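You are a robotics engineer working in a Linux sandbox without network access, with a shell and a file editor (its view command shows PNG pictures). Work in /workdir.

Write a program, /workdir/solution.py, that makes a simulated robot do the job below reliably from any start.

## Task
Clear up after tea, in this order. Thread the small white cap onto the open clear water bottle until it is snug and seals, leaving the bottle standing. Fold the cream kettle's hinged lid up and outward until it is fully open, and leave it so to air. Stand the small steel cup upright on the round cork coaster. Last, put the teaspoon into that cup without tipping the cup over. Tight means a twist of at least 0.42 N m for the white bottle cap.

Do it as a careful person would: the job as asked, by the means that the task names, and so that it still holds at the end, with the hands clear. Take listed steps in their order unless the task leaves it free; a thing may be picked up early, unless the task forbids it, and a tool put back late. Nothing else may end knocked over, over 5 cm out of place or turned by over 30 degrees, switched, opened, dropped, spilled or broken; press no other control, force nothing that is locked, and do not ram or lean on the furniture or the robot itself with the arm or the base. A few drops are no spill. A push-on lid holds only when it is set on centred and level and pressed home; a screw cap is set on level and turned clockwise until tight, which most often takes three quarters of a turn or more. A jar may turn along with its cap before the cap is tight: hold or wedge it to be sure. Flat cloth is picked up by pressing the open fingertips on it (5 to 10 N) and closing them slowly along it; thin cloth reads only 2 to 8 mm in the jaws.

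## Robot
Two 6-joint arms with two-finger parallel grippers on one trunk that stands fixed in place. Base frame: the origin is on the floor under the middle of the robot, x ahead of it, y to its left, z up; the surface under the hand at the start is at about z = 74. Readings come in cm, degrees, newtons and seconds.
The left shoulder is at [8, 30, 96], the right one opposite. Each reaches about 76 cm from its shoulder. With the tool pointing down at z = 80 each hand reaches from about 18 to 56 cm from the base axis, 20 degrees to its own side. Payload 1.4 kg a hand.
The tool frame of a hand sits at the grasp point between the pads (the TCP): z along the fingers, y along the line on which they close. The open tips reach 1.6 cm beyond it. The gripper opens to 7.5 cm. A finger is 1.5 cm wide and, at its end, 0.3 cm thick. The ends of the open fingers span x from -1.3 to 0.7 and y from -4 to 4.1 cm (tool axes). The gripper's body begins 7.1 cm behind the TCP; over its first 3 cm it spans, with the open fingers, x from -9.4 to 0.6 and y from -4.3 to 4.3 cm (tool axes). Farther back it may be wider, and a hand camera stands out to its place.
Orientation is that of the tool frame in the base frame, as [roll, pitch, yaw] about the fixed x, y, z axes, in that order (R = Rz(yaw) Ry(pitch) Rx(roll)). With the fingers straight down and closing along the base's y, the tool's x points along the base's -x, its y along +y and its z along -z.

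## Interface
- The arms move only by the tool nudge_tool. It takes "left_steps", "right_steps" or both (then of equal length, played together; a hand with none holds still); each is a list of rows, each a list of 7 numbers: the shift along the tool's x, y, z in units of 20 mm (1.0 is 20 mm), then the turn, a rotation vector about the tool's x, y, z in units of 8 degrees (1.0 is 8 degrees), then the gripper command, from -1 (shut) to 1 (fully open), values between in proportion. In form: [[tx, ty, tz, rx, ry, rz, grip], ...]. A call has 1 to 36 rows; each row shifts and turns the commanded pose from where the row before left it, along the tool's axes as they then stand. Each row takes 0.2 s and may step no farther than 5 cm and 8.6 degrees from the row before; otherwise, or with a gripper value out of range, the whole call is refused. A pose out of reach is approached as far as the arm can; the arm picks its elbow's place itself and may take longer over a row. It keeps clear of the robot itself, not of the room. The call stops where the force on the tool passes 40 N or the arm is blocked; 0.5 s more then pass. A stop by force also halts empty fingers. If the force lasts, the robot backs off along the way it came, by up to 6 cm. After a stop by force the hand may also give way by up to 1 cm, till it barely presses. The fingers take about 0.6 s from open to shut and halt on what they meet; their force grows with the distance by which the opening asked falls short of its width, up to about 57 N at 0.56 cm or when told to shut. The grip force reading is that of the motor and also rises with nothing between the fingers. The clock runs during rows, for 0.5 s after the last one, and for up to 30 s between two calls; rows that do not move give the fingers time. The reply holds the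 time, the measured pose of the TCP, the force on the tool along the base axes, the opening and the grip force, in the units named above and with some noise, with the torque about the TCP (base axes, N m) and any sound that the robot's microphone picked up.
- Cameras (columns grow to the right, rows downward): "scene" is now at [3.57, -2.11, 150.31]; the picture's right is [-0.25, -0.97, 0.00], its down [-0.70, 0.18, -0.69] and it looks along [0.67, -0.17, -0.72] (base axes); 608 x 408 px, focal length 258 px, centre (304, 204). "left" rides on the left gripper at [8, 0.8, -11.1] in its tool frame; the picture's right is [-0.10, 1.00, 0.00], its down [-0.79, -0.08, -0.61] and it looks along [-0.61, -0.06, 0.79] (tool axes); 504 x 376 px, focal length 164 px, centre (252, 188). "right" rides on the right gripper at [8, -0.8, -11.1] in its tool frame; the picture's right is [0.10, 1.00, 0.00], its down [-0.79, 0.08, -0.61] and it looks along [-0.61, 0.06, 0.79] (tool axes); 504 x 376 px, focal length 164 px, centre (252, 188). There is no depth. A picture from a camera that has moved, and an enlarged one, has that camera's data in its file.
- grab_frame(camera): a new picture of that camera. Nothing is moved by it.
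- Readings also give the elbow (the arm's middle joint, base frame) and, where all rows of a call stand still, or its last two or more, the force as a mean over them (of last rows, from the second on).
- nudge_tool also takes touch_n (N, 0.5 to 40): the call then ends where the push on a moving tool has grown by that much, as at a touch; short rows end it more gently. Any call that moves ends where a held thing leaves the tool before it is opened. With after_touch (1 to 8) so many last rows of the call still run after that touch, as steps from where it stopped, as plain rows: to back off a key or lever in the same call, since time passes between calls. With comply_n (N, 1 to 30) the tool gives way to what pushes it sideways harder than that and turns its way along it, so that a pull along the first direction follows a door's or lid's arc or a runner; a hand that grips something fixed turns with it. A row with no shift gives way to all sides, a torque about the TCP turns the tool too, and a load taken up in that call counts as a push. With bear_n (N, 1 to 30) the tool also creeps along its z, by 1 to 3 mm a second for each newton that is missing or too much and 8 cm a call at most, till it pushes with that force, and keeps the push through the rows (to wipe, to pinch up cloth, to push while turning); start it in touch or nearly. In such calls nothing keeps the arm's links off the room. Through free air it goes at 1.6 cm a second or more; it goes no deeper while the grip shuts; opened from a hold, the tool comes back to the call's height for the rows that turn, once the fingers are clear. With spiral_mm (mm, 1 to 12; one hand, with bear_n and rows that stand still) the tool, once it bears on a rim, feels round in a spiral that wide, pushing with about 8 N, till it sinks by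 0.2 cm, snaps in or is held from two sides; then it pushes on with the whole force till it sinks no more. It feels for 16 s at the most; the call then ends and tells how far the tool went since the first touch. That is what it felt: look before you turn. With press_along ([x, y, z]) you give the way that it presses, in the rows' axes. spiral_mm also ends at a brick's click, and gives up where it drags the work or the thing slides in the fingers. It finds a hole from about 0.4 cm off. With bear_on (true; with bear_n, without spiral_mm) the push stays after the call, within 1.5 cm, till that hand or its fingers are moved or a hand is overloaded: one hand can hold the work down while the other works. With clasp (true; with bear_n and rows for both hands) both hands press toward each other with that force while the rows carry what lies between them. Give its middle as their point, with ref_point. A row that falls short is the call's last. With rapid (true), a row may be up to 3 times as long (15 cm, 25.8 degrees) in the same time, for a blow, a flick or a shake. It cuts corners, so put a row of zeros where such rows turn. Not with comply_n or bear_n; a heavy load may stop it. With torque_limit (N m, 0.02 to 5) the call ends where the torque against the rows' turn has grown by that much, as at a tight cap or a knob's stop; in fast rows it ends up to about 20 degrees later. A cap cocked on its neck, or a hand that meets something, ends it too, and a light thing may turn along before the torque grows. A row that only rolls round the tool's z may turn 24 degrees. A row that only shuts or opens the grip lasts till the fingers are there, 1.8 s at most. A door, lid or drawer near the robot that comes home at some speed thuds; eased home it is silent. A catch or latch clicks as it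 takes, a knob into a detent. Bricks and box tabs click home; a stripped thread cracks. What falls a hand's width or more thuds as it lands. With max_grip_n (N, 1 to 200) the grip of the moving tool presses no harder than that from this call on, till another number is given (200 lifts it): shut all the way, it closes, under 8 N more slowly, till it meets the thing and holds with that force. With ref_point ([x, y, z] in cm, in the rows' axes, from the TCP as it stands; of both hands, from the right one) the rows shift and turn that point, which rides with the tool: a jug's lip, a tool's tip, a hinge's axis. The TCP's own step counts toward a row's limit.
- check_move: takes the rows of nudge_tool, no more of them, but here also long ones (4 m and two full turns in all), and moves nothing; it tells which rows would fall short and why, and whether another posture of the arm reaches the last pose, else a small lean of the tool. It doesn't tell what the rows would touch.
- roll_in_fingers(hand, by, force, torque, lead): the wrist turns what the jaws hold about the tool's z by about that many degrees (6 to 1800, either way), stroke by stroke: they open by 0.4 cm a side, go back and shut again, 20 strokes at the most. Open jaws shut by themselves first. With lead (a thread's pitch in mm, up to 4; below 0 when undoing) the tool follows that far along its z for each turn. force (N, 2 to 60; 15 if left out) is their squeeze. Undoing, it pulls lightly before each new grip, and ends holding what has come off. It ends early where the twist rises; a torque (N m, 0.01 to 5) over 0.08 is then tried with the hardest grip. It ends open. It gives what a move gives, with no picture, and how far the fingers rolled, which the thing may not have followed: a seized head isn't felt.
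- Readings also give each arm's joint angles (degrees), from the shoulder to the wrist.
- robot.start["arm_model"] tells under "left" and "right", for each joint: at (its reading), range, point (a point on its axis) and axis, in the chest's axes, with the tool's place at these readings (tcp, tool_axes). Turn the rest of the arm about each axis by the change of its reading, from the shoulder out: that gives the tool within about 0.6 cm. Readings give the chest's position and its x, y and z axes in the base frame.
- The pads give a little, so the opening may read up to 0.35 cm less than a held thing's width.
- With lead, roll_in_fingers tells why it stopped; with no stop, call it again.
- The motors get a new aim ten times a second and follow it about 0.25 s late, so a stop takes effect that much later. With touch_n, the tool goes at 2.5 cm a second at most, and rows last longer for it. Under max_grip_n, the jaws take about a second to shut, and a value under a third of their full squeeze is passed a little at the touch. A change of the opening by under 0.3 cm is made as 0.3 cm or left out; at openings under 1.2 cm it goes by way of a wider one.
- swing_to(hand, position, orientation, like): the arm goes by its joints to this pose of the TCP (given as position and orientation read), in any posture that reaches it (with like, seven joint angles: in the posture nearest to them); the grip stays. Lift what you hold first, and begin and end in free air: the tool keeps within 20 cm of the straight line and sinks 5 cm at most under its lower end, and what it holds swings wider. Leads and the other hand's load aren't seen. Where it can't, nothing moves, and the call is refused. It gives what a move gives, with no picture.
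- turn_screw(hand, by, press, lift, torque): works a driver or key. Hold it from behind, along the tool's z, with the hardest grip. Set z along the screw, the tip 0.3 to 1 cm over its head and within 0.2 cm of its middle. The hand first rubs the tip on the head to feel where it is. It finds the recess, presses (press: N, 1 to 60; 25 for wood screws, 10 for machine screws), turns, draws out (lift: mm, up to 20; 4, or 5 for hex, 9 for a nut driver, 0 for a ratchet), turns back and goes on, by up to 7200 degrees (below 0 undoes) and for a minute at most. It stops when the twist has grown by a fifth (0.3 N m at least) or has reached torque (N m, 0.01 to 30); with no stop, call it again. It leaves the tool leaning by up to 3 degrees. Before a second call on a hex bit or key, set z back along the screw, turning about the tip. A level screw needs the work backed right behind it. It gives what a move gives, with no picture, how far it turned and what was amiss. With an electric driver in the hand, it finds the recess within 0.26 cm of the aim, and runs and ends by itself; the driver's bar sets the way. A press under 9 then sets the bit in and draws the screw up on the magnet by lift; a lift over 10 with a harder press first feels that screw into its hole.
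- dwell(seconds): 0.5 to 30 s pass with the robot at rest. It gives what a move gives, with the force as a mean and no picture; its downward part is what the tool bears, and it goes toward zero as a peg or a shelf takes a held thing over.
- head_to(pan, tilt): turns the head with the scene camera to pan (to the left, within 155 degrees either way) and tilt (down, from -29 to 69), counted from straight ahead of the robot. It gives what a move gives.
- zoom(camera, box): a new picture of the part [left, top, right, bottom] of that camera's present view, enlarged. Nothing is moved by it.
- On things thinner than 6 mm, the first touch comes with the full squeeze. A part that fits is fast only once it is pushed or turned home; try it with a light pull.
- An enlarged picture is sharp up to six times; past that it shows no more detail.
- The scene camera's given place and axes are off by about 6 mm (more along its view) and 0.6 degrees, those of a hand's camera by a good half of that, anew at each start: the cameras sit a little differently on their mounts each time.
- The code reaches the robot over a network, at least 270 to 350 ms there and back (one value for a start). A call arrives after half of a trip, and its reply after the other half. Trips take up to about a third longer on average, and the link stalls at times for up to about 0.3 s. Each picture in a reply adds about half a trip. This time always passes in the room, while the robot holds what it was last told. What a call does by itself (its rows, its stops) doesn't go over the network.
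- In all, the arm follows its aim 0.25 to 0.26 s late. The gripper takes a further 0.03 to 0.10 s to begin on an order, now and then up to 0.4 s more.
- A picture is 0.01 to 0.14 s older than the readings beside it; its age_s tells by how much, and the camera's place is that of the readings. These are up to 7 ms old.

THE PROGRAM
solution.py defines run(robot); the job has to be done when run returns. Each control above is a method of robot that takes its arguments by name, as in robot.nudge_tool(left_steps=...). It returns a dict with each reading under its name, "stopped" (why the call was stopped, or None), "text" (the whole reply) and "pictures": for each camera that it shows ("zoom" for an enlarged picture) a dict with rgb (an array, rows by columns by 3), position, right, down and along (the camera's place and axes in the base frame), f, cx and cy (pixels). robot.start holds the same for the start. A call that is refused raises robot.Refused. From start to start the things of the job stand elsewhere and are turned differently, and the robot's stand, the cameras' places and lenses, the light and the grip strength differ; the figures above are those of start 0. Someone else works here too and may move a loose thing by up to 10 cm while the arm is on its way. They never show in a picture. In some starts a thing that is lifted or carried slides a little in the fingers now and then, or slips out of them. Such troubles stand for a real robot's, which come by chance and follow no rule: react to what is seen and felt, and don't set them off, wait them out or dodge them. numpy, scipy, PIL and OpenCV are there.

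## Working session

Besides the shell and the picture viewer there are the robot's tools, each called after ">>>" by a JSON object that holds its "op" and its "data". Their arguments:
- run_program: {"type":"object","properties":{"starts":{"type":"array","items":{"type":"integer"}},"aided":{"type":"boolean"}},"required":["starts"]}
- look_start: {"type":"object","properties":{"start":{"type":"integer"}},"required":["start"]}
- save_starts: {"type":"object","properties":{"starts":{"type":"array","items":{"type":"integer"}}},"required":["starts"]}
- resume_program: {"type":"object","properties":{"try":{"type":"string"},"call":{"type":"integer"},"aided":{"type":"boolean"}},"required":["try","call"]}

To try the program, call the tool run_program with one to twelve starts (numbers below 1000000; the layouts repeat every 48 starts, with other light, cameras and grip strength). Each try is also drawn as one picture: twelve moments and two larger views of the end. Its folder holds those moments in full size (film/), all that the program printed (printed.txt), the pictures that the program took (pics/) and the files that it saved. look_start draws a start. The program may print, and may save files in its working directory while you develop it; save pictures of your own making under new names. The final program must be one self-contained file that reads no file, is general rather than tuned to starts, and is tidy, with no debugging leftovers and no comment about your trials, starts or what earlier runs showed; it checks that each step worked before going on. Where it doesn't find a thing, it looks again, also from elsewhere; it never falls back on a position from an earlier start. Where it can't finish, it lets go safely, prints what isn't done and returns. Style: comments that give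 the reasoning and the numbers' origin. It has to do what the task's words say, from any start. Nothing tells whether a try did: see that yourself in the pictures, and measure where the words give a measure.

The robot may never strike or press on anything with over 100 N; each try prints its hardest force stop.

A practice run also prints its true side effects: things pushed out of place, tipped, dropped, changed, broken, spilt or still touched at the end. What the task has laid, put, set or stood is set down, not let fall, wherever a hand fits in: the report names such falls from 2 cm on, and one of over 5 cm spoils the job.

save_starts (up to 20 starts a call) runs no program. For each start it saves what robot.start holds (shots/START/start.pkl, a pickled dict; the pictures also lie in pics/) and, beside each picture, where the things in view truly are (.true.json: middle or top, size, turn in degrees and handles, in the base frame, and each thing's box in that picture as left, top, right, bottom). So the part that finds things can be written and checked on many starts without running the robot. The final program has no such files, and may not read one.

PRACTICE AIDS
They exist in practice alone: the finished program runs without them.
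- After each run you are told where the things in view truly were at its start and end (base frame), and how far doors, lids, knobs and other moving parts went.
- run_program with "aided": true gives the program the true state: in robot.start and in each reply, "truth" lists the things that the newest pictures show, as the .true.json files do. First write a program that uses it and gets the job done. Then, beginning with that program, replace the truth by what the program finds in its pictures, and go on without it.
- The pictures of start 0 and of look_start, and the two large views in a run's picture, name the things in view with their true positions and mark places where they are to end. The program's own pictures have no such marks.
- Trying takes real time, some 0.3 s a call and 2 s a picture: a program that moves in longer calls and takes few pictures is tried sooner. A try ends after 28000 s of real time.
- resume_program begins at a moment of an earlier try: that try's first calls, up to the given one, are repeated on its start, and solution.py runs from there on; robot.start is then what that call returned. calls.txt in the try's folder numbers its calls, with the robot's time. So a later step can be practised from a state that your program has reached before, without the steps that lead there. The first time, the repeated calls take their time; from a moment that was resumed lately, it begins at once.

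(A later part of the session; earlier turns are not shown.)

```bash
cd /workdir && cat dev/src/00_head.py dev/src/10_geometry.py dev/src/20_arm.py dev/src/30_view.py
```

```text
"""Clear up after tea: cap the bottle, open the kettle, cup on coaster, spoon in cup.

Lengths are in cm in the base frame; angles are in degrees unless a line says otherwise.
"""
from collections import namedtuple
from contextlib import suppress
from functools import cached_property

import cv2
import numpy as np
from scipy.optimize import least_squares
from scipy.sparse.csgraph import dijkstra
from scipy.spatial.distance import cdist
from scipy.spatial.transform import Rotation


# ---------------------------------------------------------------------------- geometry

TABLE = 74.0
UP = np.array([0.0, 0.0, 1.0])
SIDE = {"left": 1.0, "right": -1.0}
OTHER = {"left": "right", "right": "left"}


def about(axis, angle):
    """Rotation matrices about coordinate axis 0, 1 or 2; angle may be an array."""
    angle = np.radians(angle)
    i, j = (axis + 1) % 3, (axis + 2) % 3
    R = np.zeros(np.shape(angle) + (3, 3))
    R[..., axis, axis] = 1
    R[..., i, i] = R[..., j, j] = np.cos(angle)
    R[..., j, i] = np.sin(angle)
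    R[..., i, j] = -np.sin(angle)
    return R


def turned(vector):
    """Rotation matrix of a rotation vector."""
    return Rotation.from_rotvec(vector, degrees=True).as_matrix()


def turn_of(R):
    """Rotation vector of a rotation matrix."""
    return Rotation.from_matrix(R).as_rotvec(degrees=True)


def aim(heading, lean=0.0, bank=0.0):
    """Tool axes with the fingers down, tipped toward `heading` by `lean` and sideways by `bank`.

    Without bank the jaws close along a level line, across the heading.
    """
    return about(2, heading) @ about(0, bank) @ about(1, 180 - np.asarray(lean, float))


def level(heading):
    """Level unit vectors that point along the headings."""
    return about(2, heading)[..., 0]


def bearing(vector):
    return np.degrees(np.arctan2(vector[..., 1], vector[..., 0]))


def heading_of(R):
    """The heading of tool axes, whatever their lean."""
    return wrap(bearing(R[..., 1]) - 90)


def wrap(angle):
    return (angle + 180) % 360 - 180


def ramp(value, zero, one):
    """0 at `zero`, 1 at `one`, straight in between."""
    return np.clip((value - zero) / (one - zero), 0, 1)


def grid(*values):
    """All combinations of the values, as one flat array for each."""
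    return [v.ravel().astype(float) for v in np.meshgrid(*values, indexing="ij")]


class Pose:
    """A frame (or an array of frames): origin p and axes R."""

    def __init__(self, p, R):
        self.p, self.R = np.asarray(p, float), np.asarray(R, float)

    def __matmul__(self, other):
        return Pose(self.at(other.p), self.R @ other.R)

    def __getitem__(self, index):
        return Pose(np.broadcast_to(self.p, self.R.shape[:-1])[index], self.R[index])

    def at(self, local):
        """Where a point given in this frame lies."""
        return self.p + (self.R @ np.asarray(local, float)[..., None])[..., 0]

    def inverse(self):
        back = np.swapaxes(self.R, -1, -2)
        return Pose(-(back @ self.p[..., None])[..., 0], back)

    def shifted(self, by):
        return Pose(self.p + by, self.R)

    def corrected(self, error):
        """Shifted by error[:3] and turned about its origin by the rotation vector error[3:]."""
        return Pose(self.p + error[:3], turned(error[3:]) @ self.R)

    def error_to(self, other):
        return np.r_[other.p - self.p, turn_of(other.R @ self.R.T)]

    def distance(self, other, per_degree=0.1):
        error = self.error_to(other)
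        return max(np.linalg.norm(error[:3]), per_degree * np.linalg.norm(error[3:]))

    def swung(self, pivot, R):
        """Turned by R about the point `pivot`."""
        return Pose(pivot + (R @ (self.p - pivot)[..., None])[..., 0], R @ self.R)


def placing(local, point, R):
    """The pose with axes R that puts its own point `local` on `point`."""
    return Pose(point - R @ np.asarray(local, float), R)


def between_poses(poses, step, turn):
    """The poses with as many more between them as keep each step within `step` cm and `turn` degrees."""
    path = [poses[0]]
    for here, there in zip(poses, poses[1:]):
        count = max(1, int(np.ceil(here.distance(there, step / turn) / step)))
        path += [here.corrected(here.error_to(there) * k / count) for k in range(1, count + 1)]
    return path


def on_table(camera, rays):
    """Where rays, given in a camera's axes, meet the table."""
    rays = rays @ camera.R.T
    return camera.p + rays * (TABLE - camera.p[2]) / np.minimum(rays[..., 2:], -1e-3)


# ---------------------------------------------------------------------------- arm model

# Link lengths and joint ranges as in robot.start["arm_model"]. The joints used here are heading,
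# shoulder, elbow, wrist pitch, wrist yaw (0 is straight) and roll.
ARM_BASE = {hand: np.array([6.0, 30.0 * side, 96.0]) for hand, side in SIDE.items()}
SHOULDER, UPPER_ARM, WRIST = 2.0, 26.4, 7.4
FOREARM = np.array([-6.0, 0.0, 24.5])
HAND = np.array([4.4, 0.0, 16.6])
ELBOW_STRAIGHT = np.degrees(np.arctan2(-FOREARM[0], FOREARM[2]))
JOINT_LOW = np.array([-140, -88, ELBOW_STRAIGHT + 8, -88, -88, -118])  # a straight arm is slow to come to rest
JOINT_HIGH = np.array([140, 118, 175, 88, 88, 118])
OPEN = 7.5
HARDEST = 200  # N: as a limit of the grip, this lifts it


def links(hand, q):
    """Shoulder, elbow, wrist pitch point, wrist yaw frame and tool frame at the joint angles q."""
    q = np.asarray(q, float)
    plane = about(2, q[..., 0])
    shoulder = ARM_BASE[hand] + SHOULDER * plane[..., 0]
    elbow = shoulder + UPPER_ARM * (plane @ about(1, q[..., 1]))[..., 2]
    wrist = elbow + plane @ about(1, q[..., 1] + q[..., 2]) @ FOREARM
    R = plane @ about(1, q[..., 1] + q[..., 2] + q[..., 3])
    yaw = Pose(wrist + WRIST * R[..., 2], R)
    R = R @ about(0, q[..., 4]) @ about(2, q[..., 5])
    return shoulder, elbow, wrist, yaw, Pose(yaw.p + R @ HAND, R)


def forward(hand, q):
    return links(hand, q)[-1]


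def inverse(hand, tool):
    """Joint angles (elbow up) for tool poses. Out of reach, the elbow angle leaves its range."""
    centre = tool.p - tool.R @ HAND - ARM_BASE[hand]
    heading = bearing(centre)
    M = about(2, -heading) @ tool.R
    pitch = np.arctan2(M[..., 0, 2], M[..., 2, 2]) % (2 * np.pi)
    out = np.hypot(centre[..., 0], centre[..., 1]) - SHOULDER - WRIST * np.sin(pitch)
    up = centre[..., 2] - WRIST * np.cos(pitch)
    fore = np.linalg.norm(FOREARM)
    cosine = (out ** 2 + up ** 2 - UPPER_ARM ** 2 - fore ** 2) / (2 * UPPER_ARM * fore)
    bend = np.sign(1 - cosine) * np.arccos(np.clip(1 - np.abs(1 - cosine), -1, 1))
    shoulder = np.degrees(np.arctan2(out, up) - np.arctan2(fore * np.sin(bend), UPPER_ARM + fore * np.cos(bend)))
    elbow = np.degrees(bend) + ELBOW_STRAIGHT
    return np.stack([heading, shoulder, elbow, np.degrees(pitch) - shoulder - elbow,
                     -np.degrees(np.arcsin(np.clip(M[..., 1, 2], -1, 1))),
                     np.degrees(np.arctan2(M[..., 1, 0], M[..., 1, 1]))], -1)


def slack(q):
    """Degrees left to the nearest end of a joint's range."""
    return np.minimum(q - JOINT_LOW, JOINT_HIGH - q).min(-1)


# The hand as balls (x, y, z, radius in tool axes), from the given outline and from side views.
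# A finger's y counts outward from its pad.
FINGER_BALLS = np.array([[-0.3, 0.2, 0.9, 0.7], [-0.5, 0.5, -0.6, 1.0], [-1.2, 0.9, -2.4, 1.5],
                         [-2.3, 1.4, -4.8, 2.2], [-1.6, 1.6, -7.8, 2.2], [-6.4, 1.2, -8.4, 2.4]])
FINGER_COUNT = 8  # the first so many of an arm's balls are the fingers proper
PALM_BALLS = np.array([[-2.2, 0, -9.0, 3.0], [-6.6, 0, -9.0, 3.0], [-4.4, 0, -12.5, 3.3], [-4.4, 0, -16.6, 3.5],
                       [1.0, 0, -12.5, 1.3], [3.5, 0, -12.3, 1.3], [6.0, 0, -12.1, 1.3], [8.6, 0, -11.9, 2.1]])


def arm_balls(hand, q, gap, load=None):
    """Middles and radii of balls that cover an arm; `load` adds balls that ride with the tool."""
    shoulder, elbow, wrist, yaw, tool = links(hand, q)
    finger = FINGER_BALLS + [0, gap / 2, 0, 0]
    fingers = np.stack([finger, finger * [1, -1, 1, 1]], 1).reshape(-1, 4)
    riding = np.vstack([fingers, PALM_BALLS] + ([] if load is None else [load]))
    along = [wrist + (elbow - wrist) * t for t in (0, 0.2, 0.4, 0.6, 0.8, 1)]
    along += [elbow + (shoulder - elbow) * t for t in (0.25, 0.5, 0.75)]
    along += [yaw.at([-6.3, 0, 0]), yaw.at([-5.5, 0, -4.0])]  # the wrist yaw motor
    along += [wrist - 18.5 * (about(2, q[..., 0]) @ about(1, q[..., 1] + q[..., 2]))[..., 2]]  # the forearm's crook
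    radii = [4.3, 4, 4, 4, 4.5, 5.5, 4.5, 4.5, 4.5, 4.0, 3.5, 5.5]
    middles = tool.p[..., None, :] + riding[:, :3] @ np.swapaxes(tool.R, -1, -2)
    return np.concatenate([middles, np.stack(along, -2)], -2), np.r_[riding[:, 3], radii]


def gap_to_posts(points, posts):
    """Distance from each point to the nearest of some upright cylinders (x, y, radius, top)."""
    x, y, radius, top = np.transpose(posts)
    aside = np.hypot(points[..., :1] - x, points[..., 1:2] - y) - radius
    above = points[..., 2:] - top
    return (np.hypot(np.maximum(aside, 0), np.maximum(above, 0)) + np.minimum(np.maximum(aside, above), 0)).min(-1)


def gap_to_trunk(points):
    """Distance from each point to the beam that carries the arms; check_move shows where that ends."""
    beyond = points[..., [0, 2]] - [16.0, 87.5]
    return np.linalg.norm(np.maximum(beyond, 0), axis=-1) + np.minimum(beyond.max(-1), 0)


def gap_to_balls(points, middles, radii):
    """Distance from each point to an arm, less 1 cm: the robot refuses to come very near itself."""
    return (cdist(points.reshape(-1, 3), middles) - radii).min(-1).reshape(points.shape[:-1]) - 1.0


# ---------------------------------------------------------------------------- pictures

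# What a hand covers in a picture (tool axes; a finger's y counts outward from its pad).
FINGER_OUTLINE = np.array([[0.5, -0.15, 1.9], [0.5, 0.55, 1.9], [-1.2, -0.15, 1.6], [-5.5, -0.15, -5.0],
                           [0.7, -0.15, -7.0], [0.7, 3.4, -6.5], [0.7, 3.4, -8.5]])
PALM_OUTLINE = np.array([[x, y, z] for x in (0.7, -9.6) for y in (-6.0, 6.0) for z in (-6.9, -14.0)])


class View:
    """A picture with its camera pose (axes: right, down, along)."""

    def __init__(self, picture):
        self.rgb = np.asarray(picture["rgb"])
        self.f = picture["f"]
        self.centre = np.array([picture["cx"], picture["cy"]])
        axes = np.column_stack([picture["right"], picture["down"], picture["along"]])
        self.given = self.pose = Pose(picture["position"], Rotation.from_matrix(axes).as_matrix())
        self.size = np.array(self.rgb.shape[1::-1])
        self.seen = np.ones(self.rgb.shape[:2], np.float32)  # 0 where the robot is in the way
        # Ratios of the colours don't change in shadow; the 6 tames the grain in dark places.
        log = np.log(cv2.GaussianBlur(self.rgb.astype(np.float32), (0, 0), 0.7) + 6)
        self.tint = np.dstack([log[..., 0] - log[..., 1], log[..., 1] - log[..., 2], log[..., 1]])
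        self.pale = log[..., 2] - log[..., 0]  # every thing of the job is less red than the wood
        reddish = self.tint[(self.tint[..., 0] > 0.6) & (self.tint[..., 2] > 2.8)]
        self.wood_seen = len(reddish) > 5000
        self.wood_tint = np.median(reddish, 0) if self.wood_seen else np.array([0.85, 0.6, 3.7], np.float32)

    def project(self, points, pose=None):
        pose = pose or self.pose
        local = (np.asarray(points) - pose.p) @ pose.R
        pixels = self.centre + self.f * local[..., :2] / np.maximum(local[..., 2:], 0.5)
        return np.where(local[..., 2:] > 0.5, pixels, -1e4)

    def hide_balls(self, middles, radii):
        depth = (middles - self.pose.p) @ self.pose.R[:, 2]
        for pixel, radius, away in zip(self.project(middles), radii, depth):
            if away > 2 * radius and np.abs(pixel).max() < 5000:
                cv2.circle(self.seen, tuple(int(v) for v in pixel), int(1.15 * self.f * radius / away), 0, -1)

    def hide_hull(self, points):
        pixels = self.project(points)
        pixels = pixels[np.abs(pixels).max(1) < 9000]
        if len(pixels) > 2:
            cv2.fillConvexPoly(self.seen, cv2.convexHull(pixels.astype(np.int32)), 0)

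    def hide_hand(self, tool, gap):
        finger = FINGER_OUTLINE + [0, gap / 2, 0]
        for corners in (finger, finger * [1, -1, 1], PALM_OUTLINE):
            self.hide_hull(tool.at(corners))

    def edge_strength(self, pixels, any_edge):
        """How much the picture changes along rows of pixels that lead out of a thing.

        Before the table, only a change toward red counts, which leaves out shadows and glints. With
        `any_edge`, for other backgrounds, each change does, and a strong one little more than a weak one.
        """
        window = np.r_[np.ones(3), 0, -np.ones(3)][None] / 3
        paler, lighter = (cv2.filter2D(sample(image, pixels), -1, window, borderType=cv2.BORDER_REPLICATE)
                          for image in (self.pale, self.tint[..., 2]))
        return 0.4 * np.sqrt(np.hypot(paler, 0.6 * lighter)) if any_edge else paler

    @cached_property
    def colours(self):
        """How well each pixel fits each material, 0 to 1.

        Red, yellow and light are counted from the table's own colour, which takes out the camera's
        cast. Typical values: cork -0.5, -0.1, 0.8; cream -0.6, -0.3, 0.9; steel -0.7, -0.45, 0.1;
        lid -0.8, -0.5, 0.4; bottle -0.8, -0.55, 1.1; cap -0.8, -0.55, 1.7.
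        """
        red, yellow, light = np.moveaxis(self.tint - self.wood_tint, -1, 0)
        wood = ramp(red, -0.45, -0.22)
        grey = ramp(red, -0.4, -0.6) * ramp(yellow, -0.22, -0.38)
        cream = ramp(red, -0.35, -0.5) * ramp(yellow, -0.52, -0.43) * ramp(light, 0.0, 0.4)
        return {"wood": wood, "other": 1 - wood, "grey": grey, "cream": cream, "lid": (1 - wood) * (1 - cream),
                "cork": ramp(red, -0.22, -0.36) * ramp(red, -0.75, -0.62) * ramp(yellow, -0.38, -0.24),
                "dark": grey * ramp(light, 1.3, 0.8),
                "clear": grey * ramp(yellow, -0.35, -0.47) * ramp(light, 0.2, 0.6),
                "white": grey * ramp(light, 0.9, 1.4)}


def sample(image, pixels):
    """The image's values at the pixels (any shape of array), 0 outside it."""
    flat = np.asarray(pixels, np.float32).reshape(-1, 2) - 0.5
    rows = np.pad(flat, ((0, -len(flat) % 512), (0, 0))).reshape(-1, 512, 2)
    values = cv2.remap(np.asarray(image, np.float32), rows, None, cv2.INTER_LINEAR)
    return values.ravel()[:len(flat)].reshape(np.shape(pixels)[:-1])


def blur(image, sigma):
    return cv2.GaussianBlur(image, (0, 0), sigma)


# The table top as a chart of 2.5 mm cells.
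CELL = 0.25
CHART = np.stack(np.meshgrid(np.arange(12, 92, CELL), np.arange(-60, 60, CELL), [TABLE], indexing="ij"), -1)[:, :, 0]


def grain(view, pose=None):
    """The wood grain that a view shows, laid on the chart, and the cells where it shows it."""
    pixels = view.project(CHART, pose)
    bare = cv2.erode((view.colours["wood"] * view.seen > 0.5).astype(np.uint8), np.ones((3, 3), np.uint8))
    shown = (sample(bare, pixels) > 0.99).astype(np.float32)
    light = sample(np.log(view.rgb[..., :2].sum(-1, dtype=np.float32) + 10), pixels)

    def mean(values, sigma):
        return blur(values * shown, sigma) / (blur(shown, sigma) + 1e-4)

    streaks = (mean(light, 0.8) - mean(light, 3.5)) * shown
    return np.clip(streaks / (np.sqrt(mean(streaks ** 2, 6)) + 2e-3), -2.5, 2.5), shown


def match_grain(chart, view, pose, half, reach):
    """Rays of a view's camera and the table points that they show, found by correlating patches of grain."""
    known, known_shown = chart
    streaks, shown = grain(view, pose)
    box = (2 * half + 1,) * 2
    usable = (cv2.blur(shown, box) > 0.8) & (cv2.blur(known_shown, box) > 0.6)
    edge = half + reach
    rays, points = [], []
    for i, j in np.argwhere(usable[edge:-edge:10, edge:-edge:10]) * 10 + edge:
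        fit = cv2.matchTemplate(known[i - edge:i + edge + 1, j - edge:j + edge + 1],
                                streaks[i - half:i + half + 1, j - half:j + half + 1], cv2.TM_CCORR_NORMED)
        a, b = np.unravel_index(fit.argmax(), fit.shape)
        if min(a, b) > 0 and max(a, b) < 2 * reach and fit[a, b] > 0.4:
            tops = [0.5 * (v[0] - v[2]) / min(v[0] - 2 * v[1] + v[2], -1e-6)
                    for v in (fit[a - 1:a + 2, b], fit[a, b - 1:b + 2])]
            rays.append((CHART[i, j] - pose.p) @ pose.R)
            points.append(CHART[i, j] + CELL * np.array([a - reach + tops[0], b - reach + tops[1], 0]))
    return np.reshape(rays, (-1, 3)), np.reshape(points, (-1, 3))


def register(chart, view, rough):
    """A camera's true pose from the grain, with the matches that agree; None if too few do.

    `rough` is for a pose that may be off by several degrees, which is up to 6 cm on the table.
    """
    rounds = [(14, 26, (2.0, 1.0, 0.5))] * rough + [(14, 8, (0.5, 0.2)), (12, 3, (0.1,))]
    spread = np.array([2, 2, 2, 6, 6, 6]) * (1.0 if rough else 0.25)
    error = np.zeros(6)
    for half, reach, scales in rounds:
        rays, points = match_grain(chart, view, view.pose.corrected(error), half, reach)
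        if len(rays) < 25:
            return None

        def misses(e):
            return (on_table(view.pose.corrected(e), rays) - points)[:, :2]

        for scale in scales:
            error = least_squares(lambda e: np.r_[misses(e).ravel(), scale * e / spread], error,
                                  loss="cauchy", f_scale=scale).x
    good = np.linalg.norm(misses(error), axis=1) < 0.15
    if good.sum() < 25 or good.mean() < 0.5:
        return None
    return view.pose.corrected(error), rays[good], points[good]
```

```bash
cd /workdir && cat dev/src/40_things.py dev/src/60_rig.py dev/src/65_find.py
```

```text
# ---------------------------------------------------------------------------- things

def ring(radius, z, x=0.0, length=None):
    """Points round a level circle, or round an ellipse with the half `length` along x."""
    return level(np.arange(0, 360, 7.5)) * [length or radius, radius, 0] + [x, 0, z]


def lathe(*profile):
    return np.vstack([ring(radius, z) for radius, z in profile])


def mirrored(*points):
    return np.vstack([points, np.array(points) * [1, -1, 1]])


class Shape:
    """A thing's look in its own frame (origin under its middle, x along its heading).

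    Its outline is that of convex `pieces`; `posts` (x, radius, height) cover it as an obstacle.
    It is searched for by the `colour` that lies `inset` inside the outline of its `mark`.
    """

    def __init__(self, colour, pieces, posts, mark=None, inset=0.5, is_round=True, any_edge=False):
        self.colour, self.pieces, self.posts = colour, pieces, posts
        self.mark, self.inset, self.is_round, self.any_edge = mark or pieces, inset, is_round, any_edge


# All sizes were measured in calibrated close-ups.
BOTTLE_HEIGHT, CAP_HEIGHT, CUP_HEIGHT, COASTER_HEIGHT = 17.9, 1.7, 5.2, 0.6
CUP_RADIUS, COASTER_RADIUS = 3.9, 5.0
NECK = lathe((2.0, 15.2), (1.95, BOTTLE_HEIGHT))
BOTTLE = Shape("clear", [lathe((3.15, 0), (3.47, 0.8), (3.52, 12.8), (3.24, 14.0), (2.64, 15.2)), NECK],
               [(0, 3.45, 14.5), (0, 2.2, BOTTLE_HEIGHT + 0.4)])
CAP_SEAT = 16.95  # the height of the cap's lower edge on the start of the thread; tight, it is 0.5 lower
CAPPED_BOTTLE = Shape("clear", BOTTLE.pieces + [lathe((2.18, CAP_SEAT - 0.5), (2.18, CAP_SEAT + 1.2))], BOTTLE.posts)
CAP = Shape("white", [lathe((2.18, 0), (2.18, CAP_HEIGHT))], [(0, 2.2, CAP_HEIGHT)])
COASTER = Shape("cork", [lathe((COASTER_RADIUS, 0), (COASTER_RADIUS, COASTER_HEIGHT))],
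                [(0, COASTER_RADIUS, COASTER_HEIGHT)])
# The cup's outer wall mirrors what it stands on, so only its rim and inside show.
CUP = Shape("grey", [ring(CUP_RADIUS, CUP_HEIGHT)], [(0, CUP_RADIUS, CUP_HEIGHT)])
SPOON = Shape("other", [mirrored([-7, 0.3, 0.3], [-6.6, 0.47, 0.3], [-4, 0.42, 0.6]),
                        mirrored([-4, 0.42, 0.6], [2.4, 0.22, 1.2]), ring(1.45, 1.2, 4.65, 2.35)],
              [(-5.5, 1.5, 0.8), (-2.5, 1.5, 1.2), (0.5, 1.5, 1.4), (4.6, 2.4, 1.4)], inset=0.25, is_round=False)
# The kettle heads from its spout to its handle, which is a tube round the given (x, z). Its outline
# runs along its black foot, not the table. Once open, the lid stands before the handle.
KNOB, HINGE = np.array([-1.25, 0, 22.3]), np.array([6.25, 0, 19.9])
HANDLE = np.vstack([lathe((0.4, -1.1), (0.9, -0.7), (1.18, 0), (0.9, 0.7), (0.4, 1.1)) + [x, 0, z]
                    for x, z in ((6.5, 18.5), (9.9, 18.5), (11.7, 17.4), (12.4, 15), (12.6, 7), (11.5, 5.3), (8, 4.4))])
KETTLE = Shape("lid", [lathe((8.0, 1.65), (7.95, 3.0), (6.0, 20.2)), HANDLE],
               [(0, 8.0, 6), (0, 7.5, 13), (0, 6.7, 21), (-6.3, 2.4, 20), (KNOB[0], 1.4, 23.1), (10, 4.0, 20)],
               mark=[ring(6.0, 20.0), mirrored([-8.2, 0.5, 19.6], [-4.5, 3.9, 19.6]), HANDLE[HANDLE[:, 2] > 16]],
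               is_round=False, any_edge=True)
OPEN_KETTLE = Shape("lid", [lathe((8.0, 1.65), (7.95, 3.0), (6.0, 19.4))], KETTLE.posts + [(6.0, 6.0, 31.5)],
                    any_edge=True)
KETTLE_BODY = Shape("other", KETTLE.pieces[:1], KETTLE.posts[:3], inset=1.0, any_edge=True)

# What is searched for. The kettle's dark top shows its turn, but is too like other things to show its place.
SHAPES = {"kettle": KETTLE_BODY, "bottle": BOTTLE, "coaster": COASTER, "cup": CUP, "spoon": SPOON, "cap": CAP}

# The ways in which a thing on the table can be off, each scaled by how far it may be.
SHIFTED_AND_TURNED = np.diag([3.0, 3.0, 0, 0, 0, 20.0])
SHIFTED = SHIFTED_AND_TURNED[:2]


def hulls(view, pieces):
    return [piece[cv2.convexHull(view.project(piece).astype(np.float32), returnPoints=False).ravel()]
            for piece in pieces]


def outline(view, pieces, spacing):
    """Points along the outline that the view has of convex pieces, and the outward normals there."""
    rims = hulls(view, pieces)
    points, normals = [], []
    for rim in rims:
        edges = np.roll(rim, -1, 0) - rim
        across = np.cross(edges, rim - view.pose.p)
        run = np.r_[0, np.cumsum(np.linalg.norm(across, axis=1) / np.linalg.norm(rim - view.pose.p, axis=1))]
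        at = np.arange(spacing / 2, run[-1], spacing)
        k = np.searchsorted(run, at) - 1
        along = rim[k] + edges[k] * ((at - run[k]) / np.diff(run)[k])[:, None]
        outward = across[k] / np.linalg.norm(across[k], axis=1, keepdims=True)
        free = np.ones(len(at), bool)
        for other in rims:
            if other is not rim:
                walls = np.cross(np.roll(other, -1, 0) - other, other - view.pose.p)
                free &= ((along + 0.1 * outward - view.pose.p) @ walls.T > 0).any(1)
        points.append(along[free])
        normals.append(outward[free])
    return np.vstack(points), np.vstack(normals)


class Thing:
    """A shape at a pose. A picture has `shown` a share of its outline, and confirmed the share `fit` of that."""

    def __init__(self, shape, pose, fit=0.0, shown=0.0):
        self.shape, self.pose, self.fit, self.shown = shape, pose, fit, shown

    @property
    def p(self):
        return self.pose.p

    @property
    def is_there(self):
        return self.fit > 0.6 and self.shown > 0.25

    @property
    def is_gone(self):
        """Its place is in plain view, and it isn't there."""
        return self.shown > 0.4 and not self.is_there

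    def pieces(self):
        return [self.pose.at(piece) for piece in self.shape.pieces]

    def points(self):
        return np.vstack(self.pieces())

    def posts(self):
        tops = [(self.pose.at([x, 0, height]), radius) for x, radius, height in self.shape.posts]
        return [(x, y, radius, top) for (x, y, top), radius in tops]

    def hide(self, view):
        """Masks it in a view, so that it isn't taken for the edge of something else."""
        for x, y, radius, top in self.posts():
            view.hide_hull(lathe((radius, self.p[2]), (radius, top)) + [x, y, 0])

    def edges(self, view, reach, any_edge):
        """The outline's visible points and normals, and how far outward the picture has its edge there."""
        points, normals = outline(view, self.pieces(), 0.25)
        if not len(points):  # it lies behind the camera
            return points, normals, np.zeros(0), 0.0
        steps = np.linspace(-1.5, 1.5, 37) * reach
        pixels = view.project(points[:, None] + steps[:, None] * normals[:, None])
        seen = sample(view.seen, pixels) > 0.99
        drop = view.edge_strength(pixels, any_edge) * cv2.erode(seen.astype(np.uint8), np.ones((1, 7), np.uint8))
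        best = (drop * np.exp(-0.25 * (steps / reach) ** 2)).argmax(1)
        near = np.maximum(drop, 0) ** 2 * (np.abs(np.arange(37) - best[:, None]) <= 3)
        offset = near @ steps / (near.sum(1) + 1e-9)
        shown = seen[:, 14:23].all(1)
        return points[shown], normals[shown], np.where(drop.max(1) > 0.12, offset, 9.0)[shown], shown.mean()

    def fitted(self, view, ways=None, reach=1.0, any_edge=False):
        """The thing moved along `ways` till its outline lies on edges of the view, sought within about `reach`."""
        if ways is None:
            ways = SHIFTED if self.shape.is_round else SHIFTED_AND_TURNED
        thing, amounts = self, np.zeros(len(ways))
        for reach in np.maximum(reach * np.array([1, 1, 0.6, 0.4, 0.25, 0.25]), 0.25):
            points, normals, offsets, shown = thing.edges(view, reach, any_edge or self.shape.any_edge)
            slopes = np.hstack([normals, np.radians(np.cross(points - thing.p, normals))]) @ ways.T
            change = np.zeros(len(ways))
            for scale in reach * np.array([1.5, 0.8, 0.4, 0.25, 0.25]):
                weights = (offsets < 9) / (1 + ((offsets - slopes @ change) / scale) ** 2) ** 2 / 0.15 ** 2
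                change = np.linalg.solve(slopes.T * weights @ slopes + np.eye(len(ways)),
                                         slopes.T * weights @ offsets - amounts)
            amounts += change
            agree = np.abs(offsets - slopes @ change) < 0.15
            thing = Thing(self.shape, self.pose.corrected(amounts @ ways), agree.sum() / max(len(agree), 20), shown)
        return thing


def scan(view, shape, spots, count=3):
    """The likeliest few places for a shape among the spots: its colour inside its outline, none outside."""
    colour = view.colours[shape.colour]
    spots = spots[(np.abs(view.project(spots) / view.size - 0.5) < 0.6).all(1)]
    spots = spots[(spots + shape.mark[0][:, 2].max() * UP - view.pose.p) @ view.pose.R[:, 2] > 8]
    if not len(spots):
        return []
    middle = spots.mean(0)
    facing = bearing(middle - view.pose.p)
    points, normals = outline(view, [Pose(middle, about(2, facing)).at(piece) for piece in shape.mark], 0.8)
    inner, outer = ((points + way * normals - middle) @ about(2, facing) for way in (-shape.inset, 0.6))
    core = view.project(spots + inner[:, 2].mean() * UP)
    spots = spots[sample(colour, core) + 1 - sample(view.seen, core) > 0.3]
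    turns = [0] if shape.is_round else np.arange(0, 360, 6.0)
    scores = np.zeros((len(turns), len(spots)))
    for k, turn in enumerate(turns if len(spots) else []):
        poses = Pose(spots[:, None], about(2, bearing(spots - view.pose.p) + turn)[:, None])
        inside, outside = view.project(poses.at(inner)), view.project(poses.at(outer))
        seen = sample(view.seen, inside) * sample(view.seen, outside)
        contrast = sample(colour, inside) - sample(colour, outside)
        scores[k] = (contrast * seen).sum(1) / np.maximum(seen.sum(1), 0.7 * len(inner))
    best = []
    while len(best) < count and scores.size and scores.max() > 0.15:
        k, n = np.unravel_index(scores.argmax(), scores.shape)
        heading = bearing(spots[n] - view.pose.p) + turns[k]
        best.append(Thing(shape, Pose(spots[n], about(2, heading)), scores[k, n]))
        scores[:, np.linalg.norm(spots - spots[n], axis=1) < 3] = 0
    return best


# ---------------------------------------------------------------------------- the whole robot

class Rig:
    """The robot, its calibration and what it knows of the table."""

    def __init__(self, robot):
        self.robot, self.readings = robot, robot.start
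        self.things = {}  # where each thing that stands free was last seen
        self.cap = "off"  # then "on" the bottle's neck, then "tight"
        self.cap_turn = 0.0  # how far it has been screwed on
        self.arms = {hand: Arm(self, hand) for hand in SIDE}
        self.head_error = np.zeros(6)
        self.whole = {}  # the newest whole picture of each camera
        self.chart = None

    def call(self, name, **arguments):
        try:
            reply = getattr(self.robot, name)(**arguments)
        except self.robot.Refused as refusal:
            raise Setback(f"the robot refused {name}: {refusal}") from refusal
        if "left_position" in reply:
            self.readings = reply
        return reply

    def picture(self, camera, box=None):
        """A new view with its true pose, and with the arms masked."""
        if box is None:
            view = self.whole[camera] = View(self.call("grab_frame", camera=camera)["pictures"][camera])
        else:
            view = View(self.call("zoom", camera=camera, box=[float(edge) for edge in box])["pictures"]["zoom"])
            view.wood_tint = view.wood_tint if view.wood_seen else self.whole[camera].wood_tint
        if camera == "scene":
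            view.pose = view.given.corrected(self.head_error)
        else:
            view.pose = self.arms[camera].camera(self.arms[camera].q)
        for hand, arm in self.arms.items():
            view.hide_hand(arm.pose, arm.gap)
            if hand != camera:
                view.hide_balls(*arm.balls())
        return view

    def close_up(self, camera, points, margin=1.0):
        """A view enlarged so that it holds the points with `margin` cm to spare."""
        whole = self.whole[camera]
        pose = whole.pose if camera == "scene" else self.arms[camera].camera(self.arms[camera].q)
        points = np.reshape(points, (-1, 3))
        pixels = whole.project(points, pose)
        spare = margin * whole.f / max(((points - pose.p) @ pose.R[:, 2]).min(), 5)
        low, high = pixels.min(0) - spare, pixels.max(0) + spare
        size = whole.size * np.clip(((high - low) / whole.size).max(), 1 / 6, 1)
        corner = np.clip((low + high - size) / 2, 0, whole.size - size)
        return self.picture(camera, [*corner, *(corner + size)])

    def sight(self, arm, rough=False):
        """A whole picture from a free hand, whose grain also refines that arm's calibration."""
        view = self.picture(arm.hand)
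        found = (not rough and register(self.chart, view, rough=False)) or register(self.chart, view, rough=True)
        if found and (rough or np.linalg.norm(view.pose.error_to(found[0])[:3]) < 2.0):
            some = np.linspace(0, len(found[1]) - 1, min(40, len(found[1]) // 2)).astype(int)
            arm.sightings.append((arm.q, found[1][some], found[2][some]))
            arm.refit()
            view.pose = arm.camera(arm.q)
        return view

    def draw_chart(self, views):
        """Merges the grain in the head's views; sharper views count more."""
        layers = [(*grain(view), view.f ** 2) for view in views]
        weight = sum(shown * sharp for _, shown, sharp in layers)
        merged = sum(streaks * shown * sharp for streaks, shown, sharp in layers) / (weight + 1)
        self.chart = merged.astype(np.float32), (weight > 0).astype(np.float32)

    def calibrate(self):
        """Finds the errors of both arms and of the head's camera.

        The table's grain is the target: the head charts it, and the hands look at it from postures
        that work all joints. These lie above the bottle's height and short of the kettle.
        """
        for arm in self.arms.values():
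            arm.sightings.clear()
            arm.slide(arm.pose.shifted((98 - arm.pose.p[2]) * UP))
            arm.park()
        self.call("head_to", pan=0, tilt=55)
        self.picture("scene")
        views = [self.close_up("scene", [[18, y, TABLE], [18, y + 45, TABLE], [80, y + 22, TABLE]]) for y in (-45, 0)]
        self.draw_chart(views)
        for hand, arm in self.arms.items():
            side = SIDE[hand]
            self.sight(arm, rough=True)
            for x, y, z, heading, lean, bank in ((36, 24, 98, 65, 0, 0), (45, 22, 101, -5, 42, 0),
                                                 (43, 2, 100, -35, 22, 0), (30, 4, 98, -60, 5, 20),
                                                 (34, 16, 98, -100, 0, 0), (26, 24, 98, -20, 5, -22)):
                arm.travel(Pose([x, y * side, z], aim(heading * side, lean, bank * side)))
                self.sight(arm, rough=True)
            arm.park()
            if len(arm.sightings) < 3:
                raise Setback(f"the {hand} hand's camera shows too little of the table")
        head, arms = views[0].pose, list(self.arms.values())

        def ground(head_error):
            """Where charted points truly lie, if the head's camera is off by so much."""
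            return lambda points: on_table(head.corrected(head_error), (points - head.p) @ head.R)

        def misses(x):
            parts = [x[:6] / 0.6]
            for arm, errors in zip(arms, x[6:].reshape(2, -1)):
                parts += arm.grain_misses(errors, ground(x[:6])) + [(errors - ERROR_USUAL) / ERROR_SPREAD]
            return np.concatenate(parts)

        x = least_squares(misses, np.concatenate([np.zeros(6)] + [arm.errors for arm in arms]), max_nfev=10).x
        for arm, errors in zip(arms, x[6:].reshape(2, -1)):
            arm.errors = errors
            arm.sightings = [(q, rays, ground(x[:6])(points)) for q, rays, points in arm.sightings]
        self.head_error = x[:6]
        for view in views + [self.whole["scene"]]:
            view.pose = view.given.corrected(self.head_error)
        self.draw_chart(views)

    def mask_things(self, view, name, place=None):
        """Masks the loads and the other things; with a `place`, only things that may stand before it."""
        for other_name, other in self.things.items():
            away = np.linalg.norm((other.p - view.pose.p)[:2])
            before = place is None or (other_name != "coaster" and away < np.linalg.norm((place - view.pose.p)[:2]) + 3)
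            if other_name != name and before:
                other.hide(view)
        for arm in self.arms.values():
            if arm.load:
                balls = arm.load.balls()
                view.hide_balls(arm.pose.at(balls[:, :3]), balls[:, 3])

    def look(self, name, camera="scene", guess=None, **how):
        """Fits a thing anew in a close-up of the place where it was, or where it is guessed to be."""
        thing = guess or self.things[name]
        view = self.close_up(camera, thing.points(), 2.0)
        self.mask_things(view, name, thing.p)
        return thing.fitted(view, **how)

    def search(self, name, camera="scene"):
        """Searches all of the table that a camera shows. True if the thing is found; it is then noted."""
        if camera == "scene":
            view = self.close_up(camera, [[18, -40, TABLE], [18, 40, TABLE], [80, 0, TABLE + 23]])
        else:
            view = self.picture(camera)
        self.mask_things(view, name)
        spots = CHART[::2, ::2].reshape(-1, 3)
        spots = spots[(np.hypot(spots[:, 0], spots[:, 1]) < 86) & (np.abs(spots[:, 1]) < 52)]
        coaster = name != "coaster" and self.things.get("coaster")
        for guess in scan(view, SHAPES[name], spots):
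            if coaster and np.linalg.norm(guess.p - coaster.p) < COASTER_RADIUS:
                guess.pose = guess.pose.shifted(COASTER_HEIGHT * UP)
            thing = self.look(name, camera, guess) if guess.fit > 0.3 else guess
            # A find takes more proof than a thing in its old place; the spoon's handle alone looks like any strip.
            if thing.fit > 0.7 and thing.shown > (0.8 if name == "spoon" else 0.25):
                log("found", name, camera, thing.p, thing.fit, thing.shown, tr(NAMES[name]))
                thing = self.whole_kettle(thing) if name == "kettle" else thing
                if thing:
                    self.things[name] = thing
                    return True
        return False

    def whole_kettle(self, body):
        """The kettle with its turn, or None. Only the head looks down on its spout and handle at any turn."""
        view = self.close_up("scene", body.pose.at(lathe((10, 0), (14, 21))))
        self.mask_things(view, "kettle", body.p)
        return next((guess.fitted(view) for guess in scan(view, KETTLE, body.p[None])), None)

    def spot(self, name, camera="scene"):
        """Looks for a thing where it was and, if it is gone, all over the table. True if its place is known.

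        A thing that is merely hidden counts as still there. One that is gone stays noted as an
        obstacle, but unconfirmed.
        """
        if camera != "scene":
            self.sight(self.arms[camera])
        if name in self.things:
            before, now = self.things[name], self.look(name, camera)
            log("spot", name, camera, now.p, now.fit, now.shown, tr(NAMES[name]))
            if now.is_there:
                self.things[name] = now
            elif now.is_gone:
                self.things[name] = Thing(before.shape, before.pose)
        return self.is_known(name) or self.search(name, camera)

    def is_known(self, name):
        return name in self.things and self.things[name].is_there

    def locate(self, name):
        """Where a thing is. If the head doesn't find it, the arms make way, and then look themselves."""
        free = [arm for arm in self.arms.values() if not arm.engaged]
        seen = self.is_known(name)
        if not seen:
            for arm in free:
                arm.park()
            seen = self.spot(name)
        for x, y, z, heading, lean in ((45, 32, 101, -10, 42), (48, 8, 103, -25, 42), (32, 15, 100, -40, 15)):
            for arm in free:
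                lookout = Pose([x, y * SIDE[arm.hand], z], aim(heading * SIDE[arm.hand], lean))
                if not seen and arm.margin(lookout) > 1:
                    arm.travel(lookout)
                    seen = self.spot(name, arm.hand)
                    arm.park()
        if not seen:
            self.things.pop(name, None)
            raise Setback(f"the {name} isn't to be seen")
        return self.things[name]

    def survey(self):
        """Brings the places of all known things up to date, as far as the head sees them."""
        for name in list(self.things):
            self.spot(name)
```

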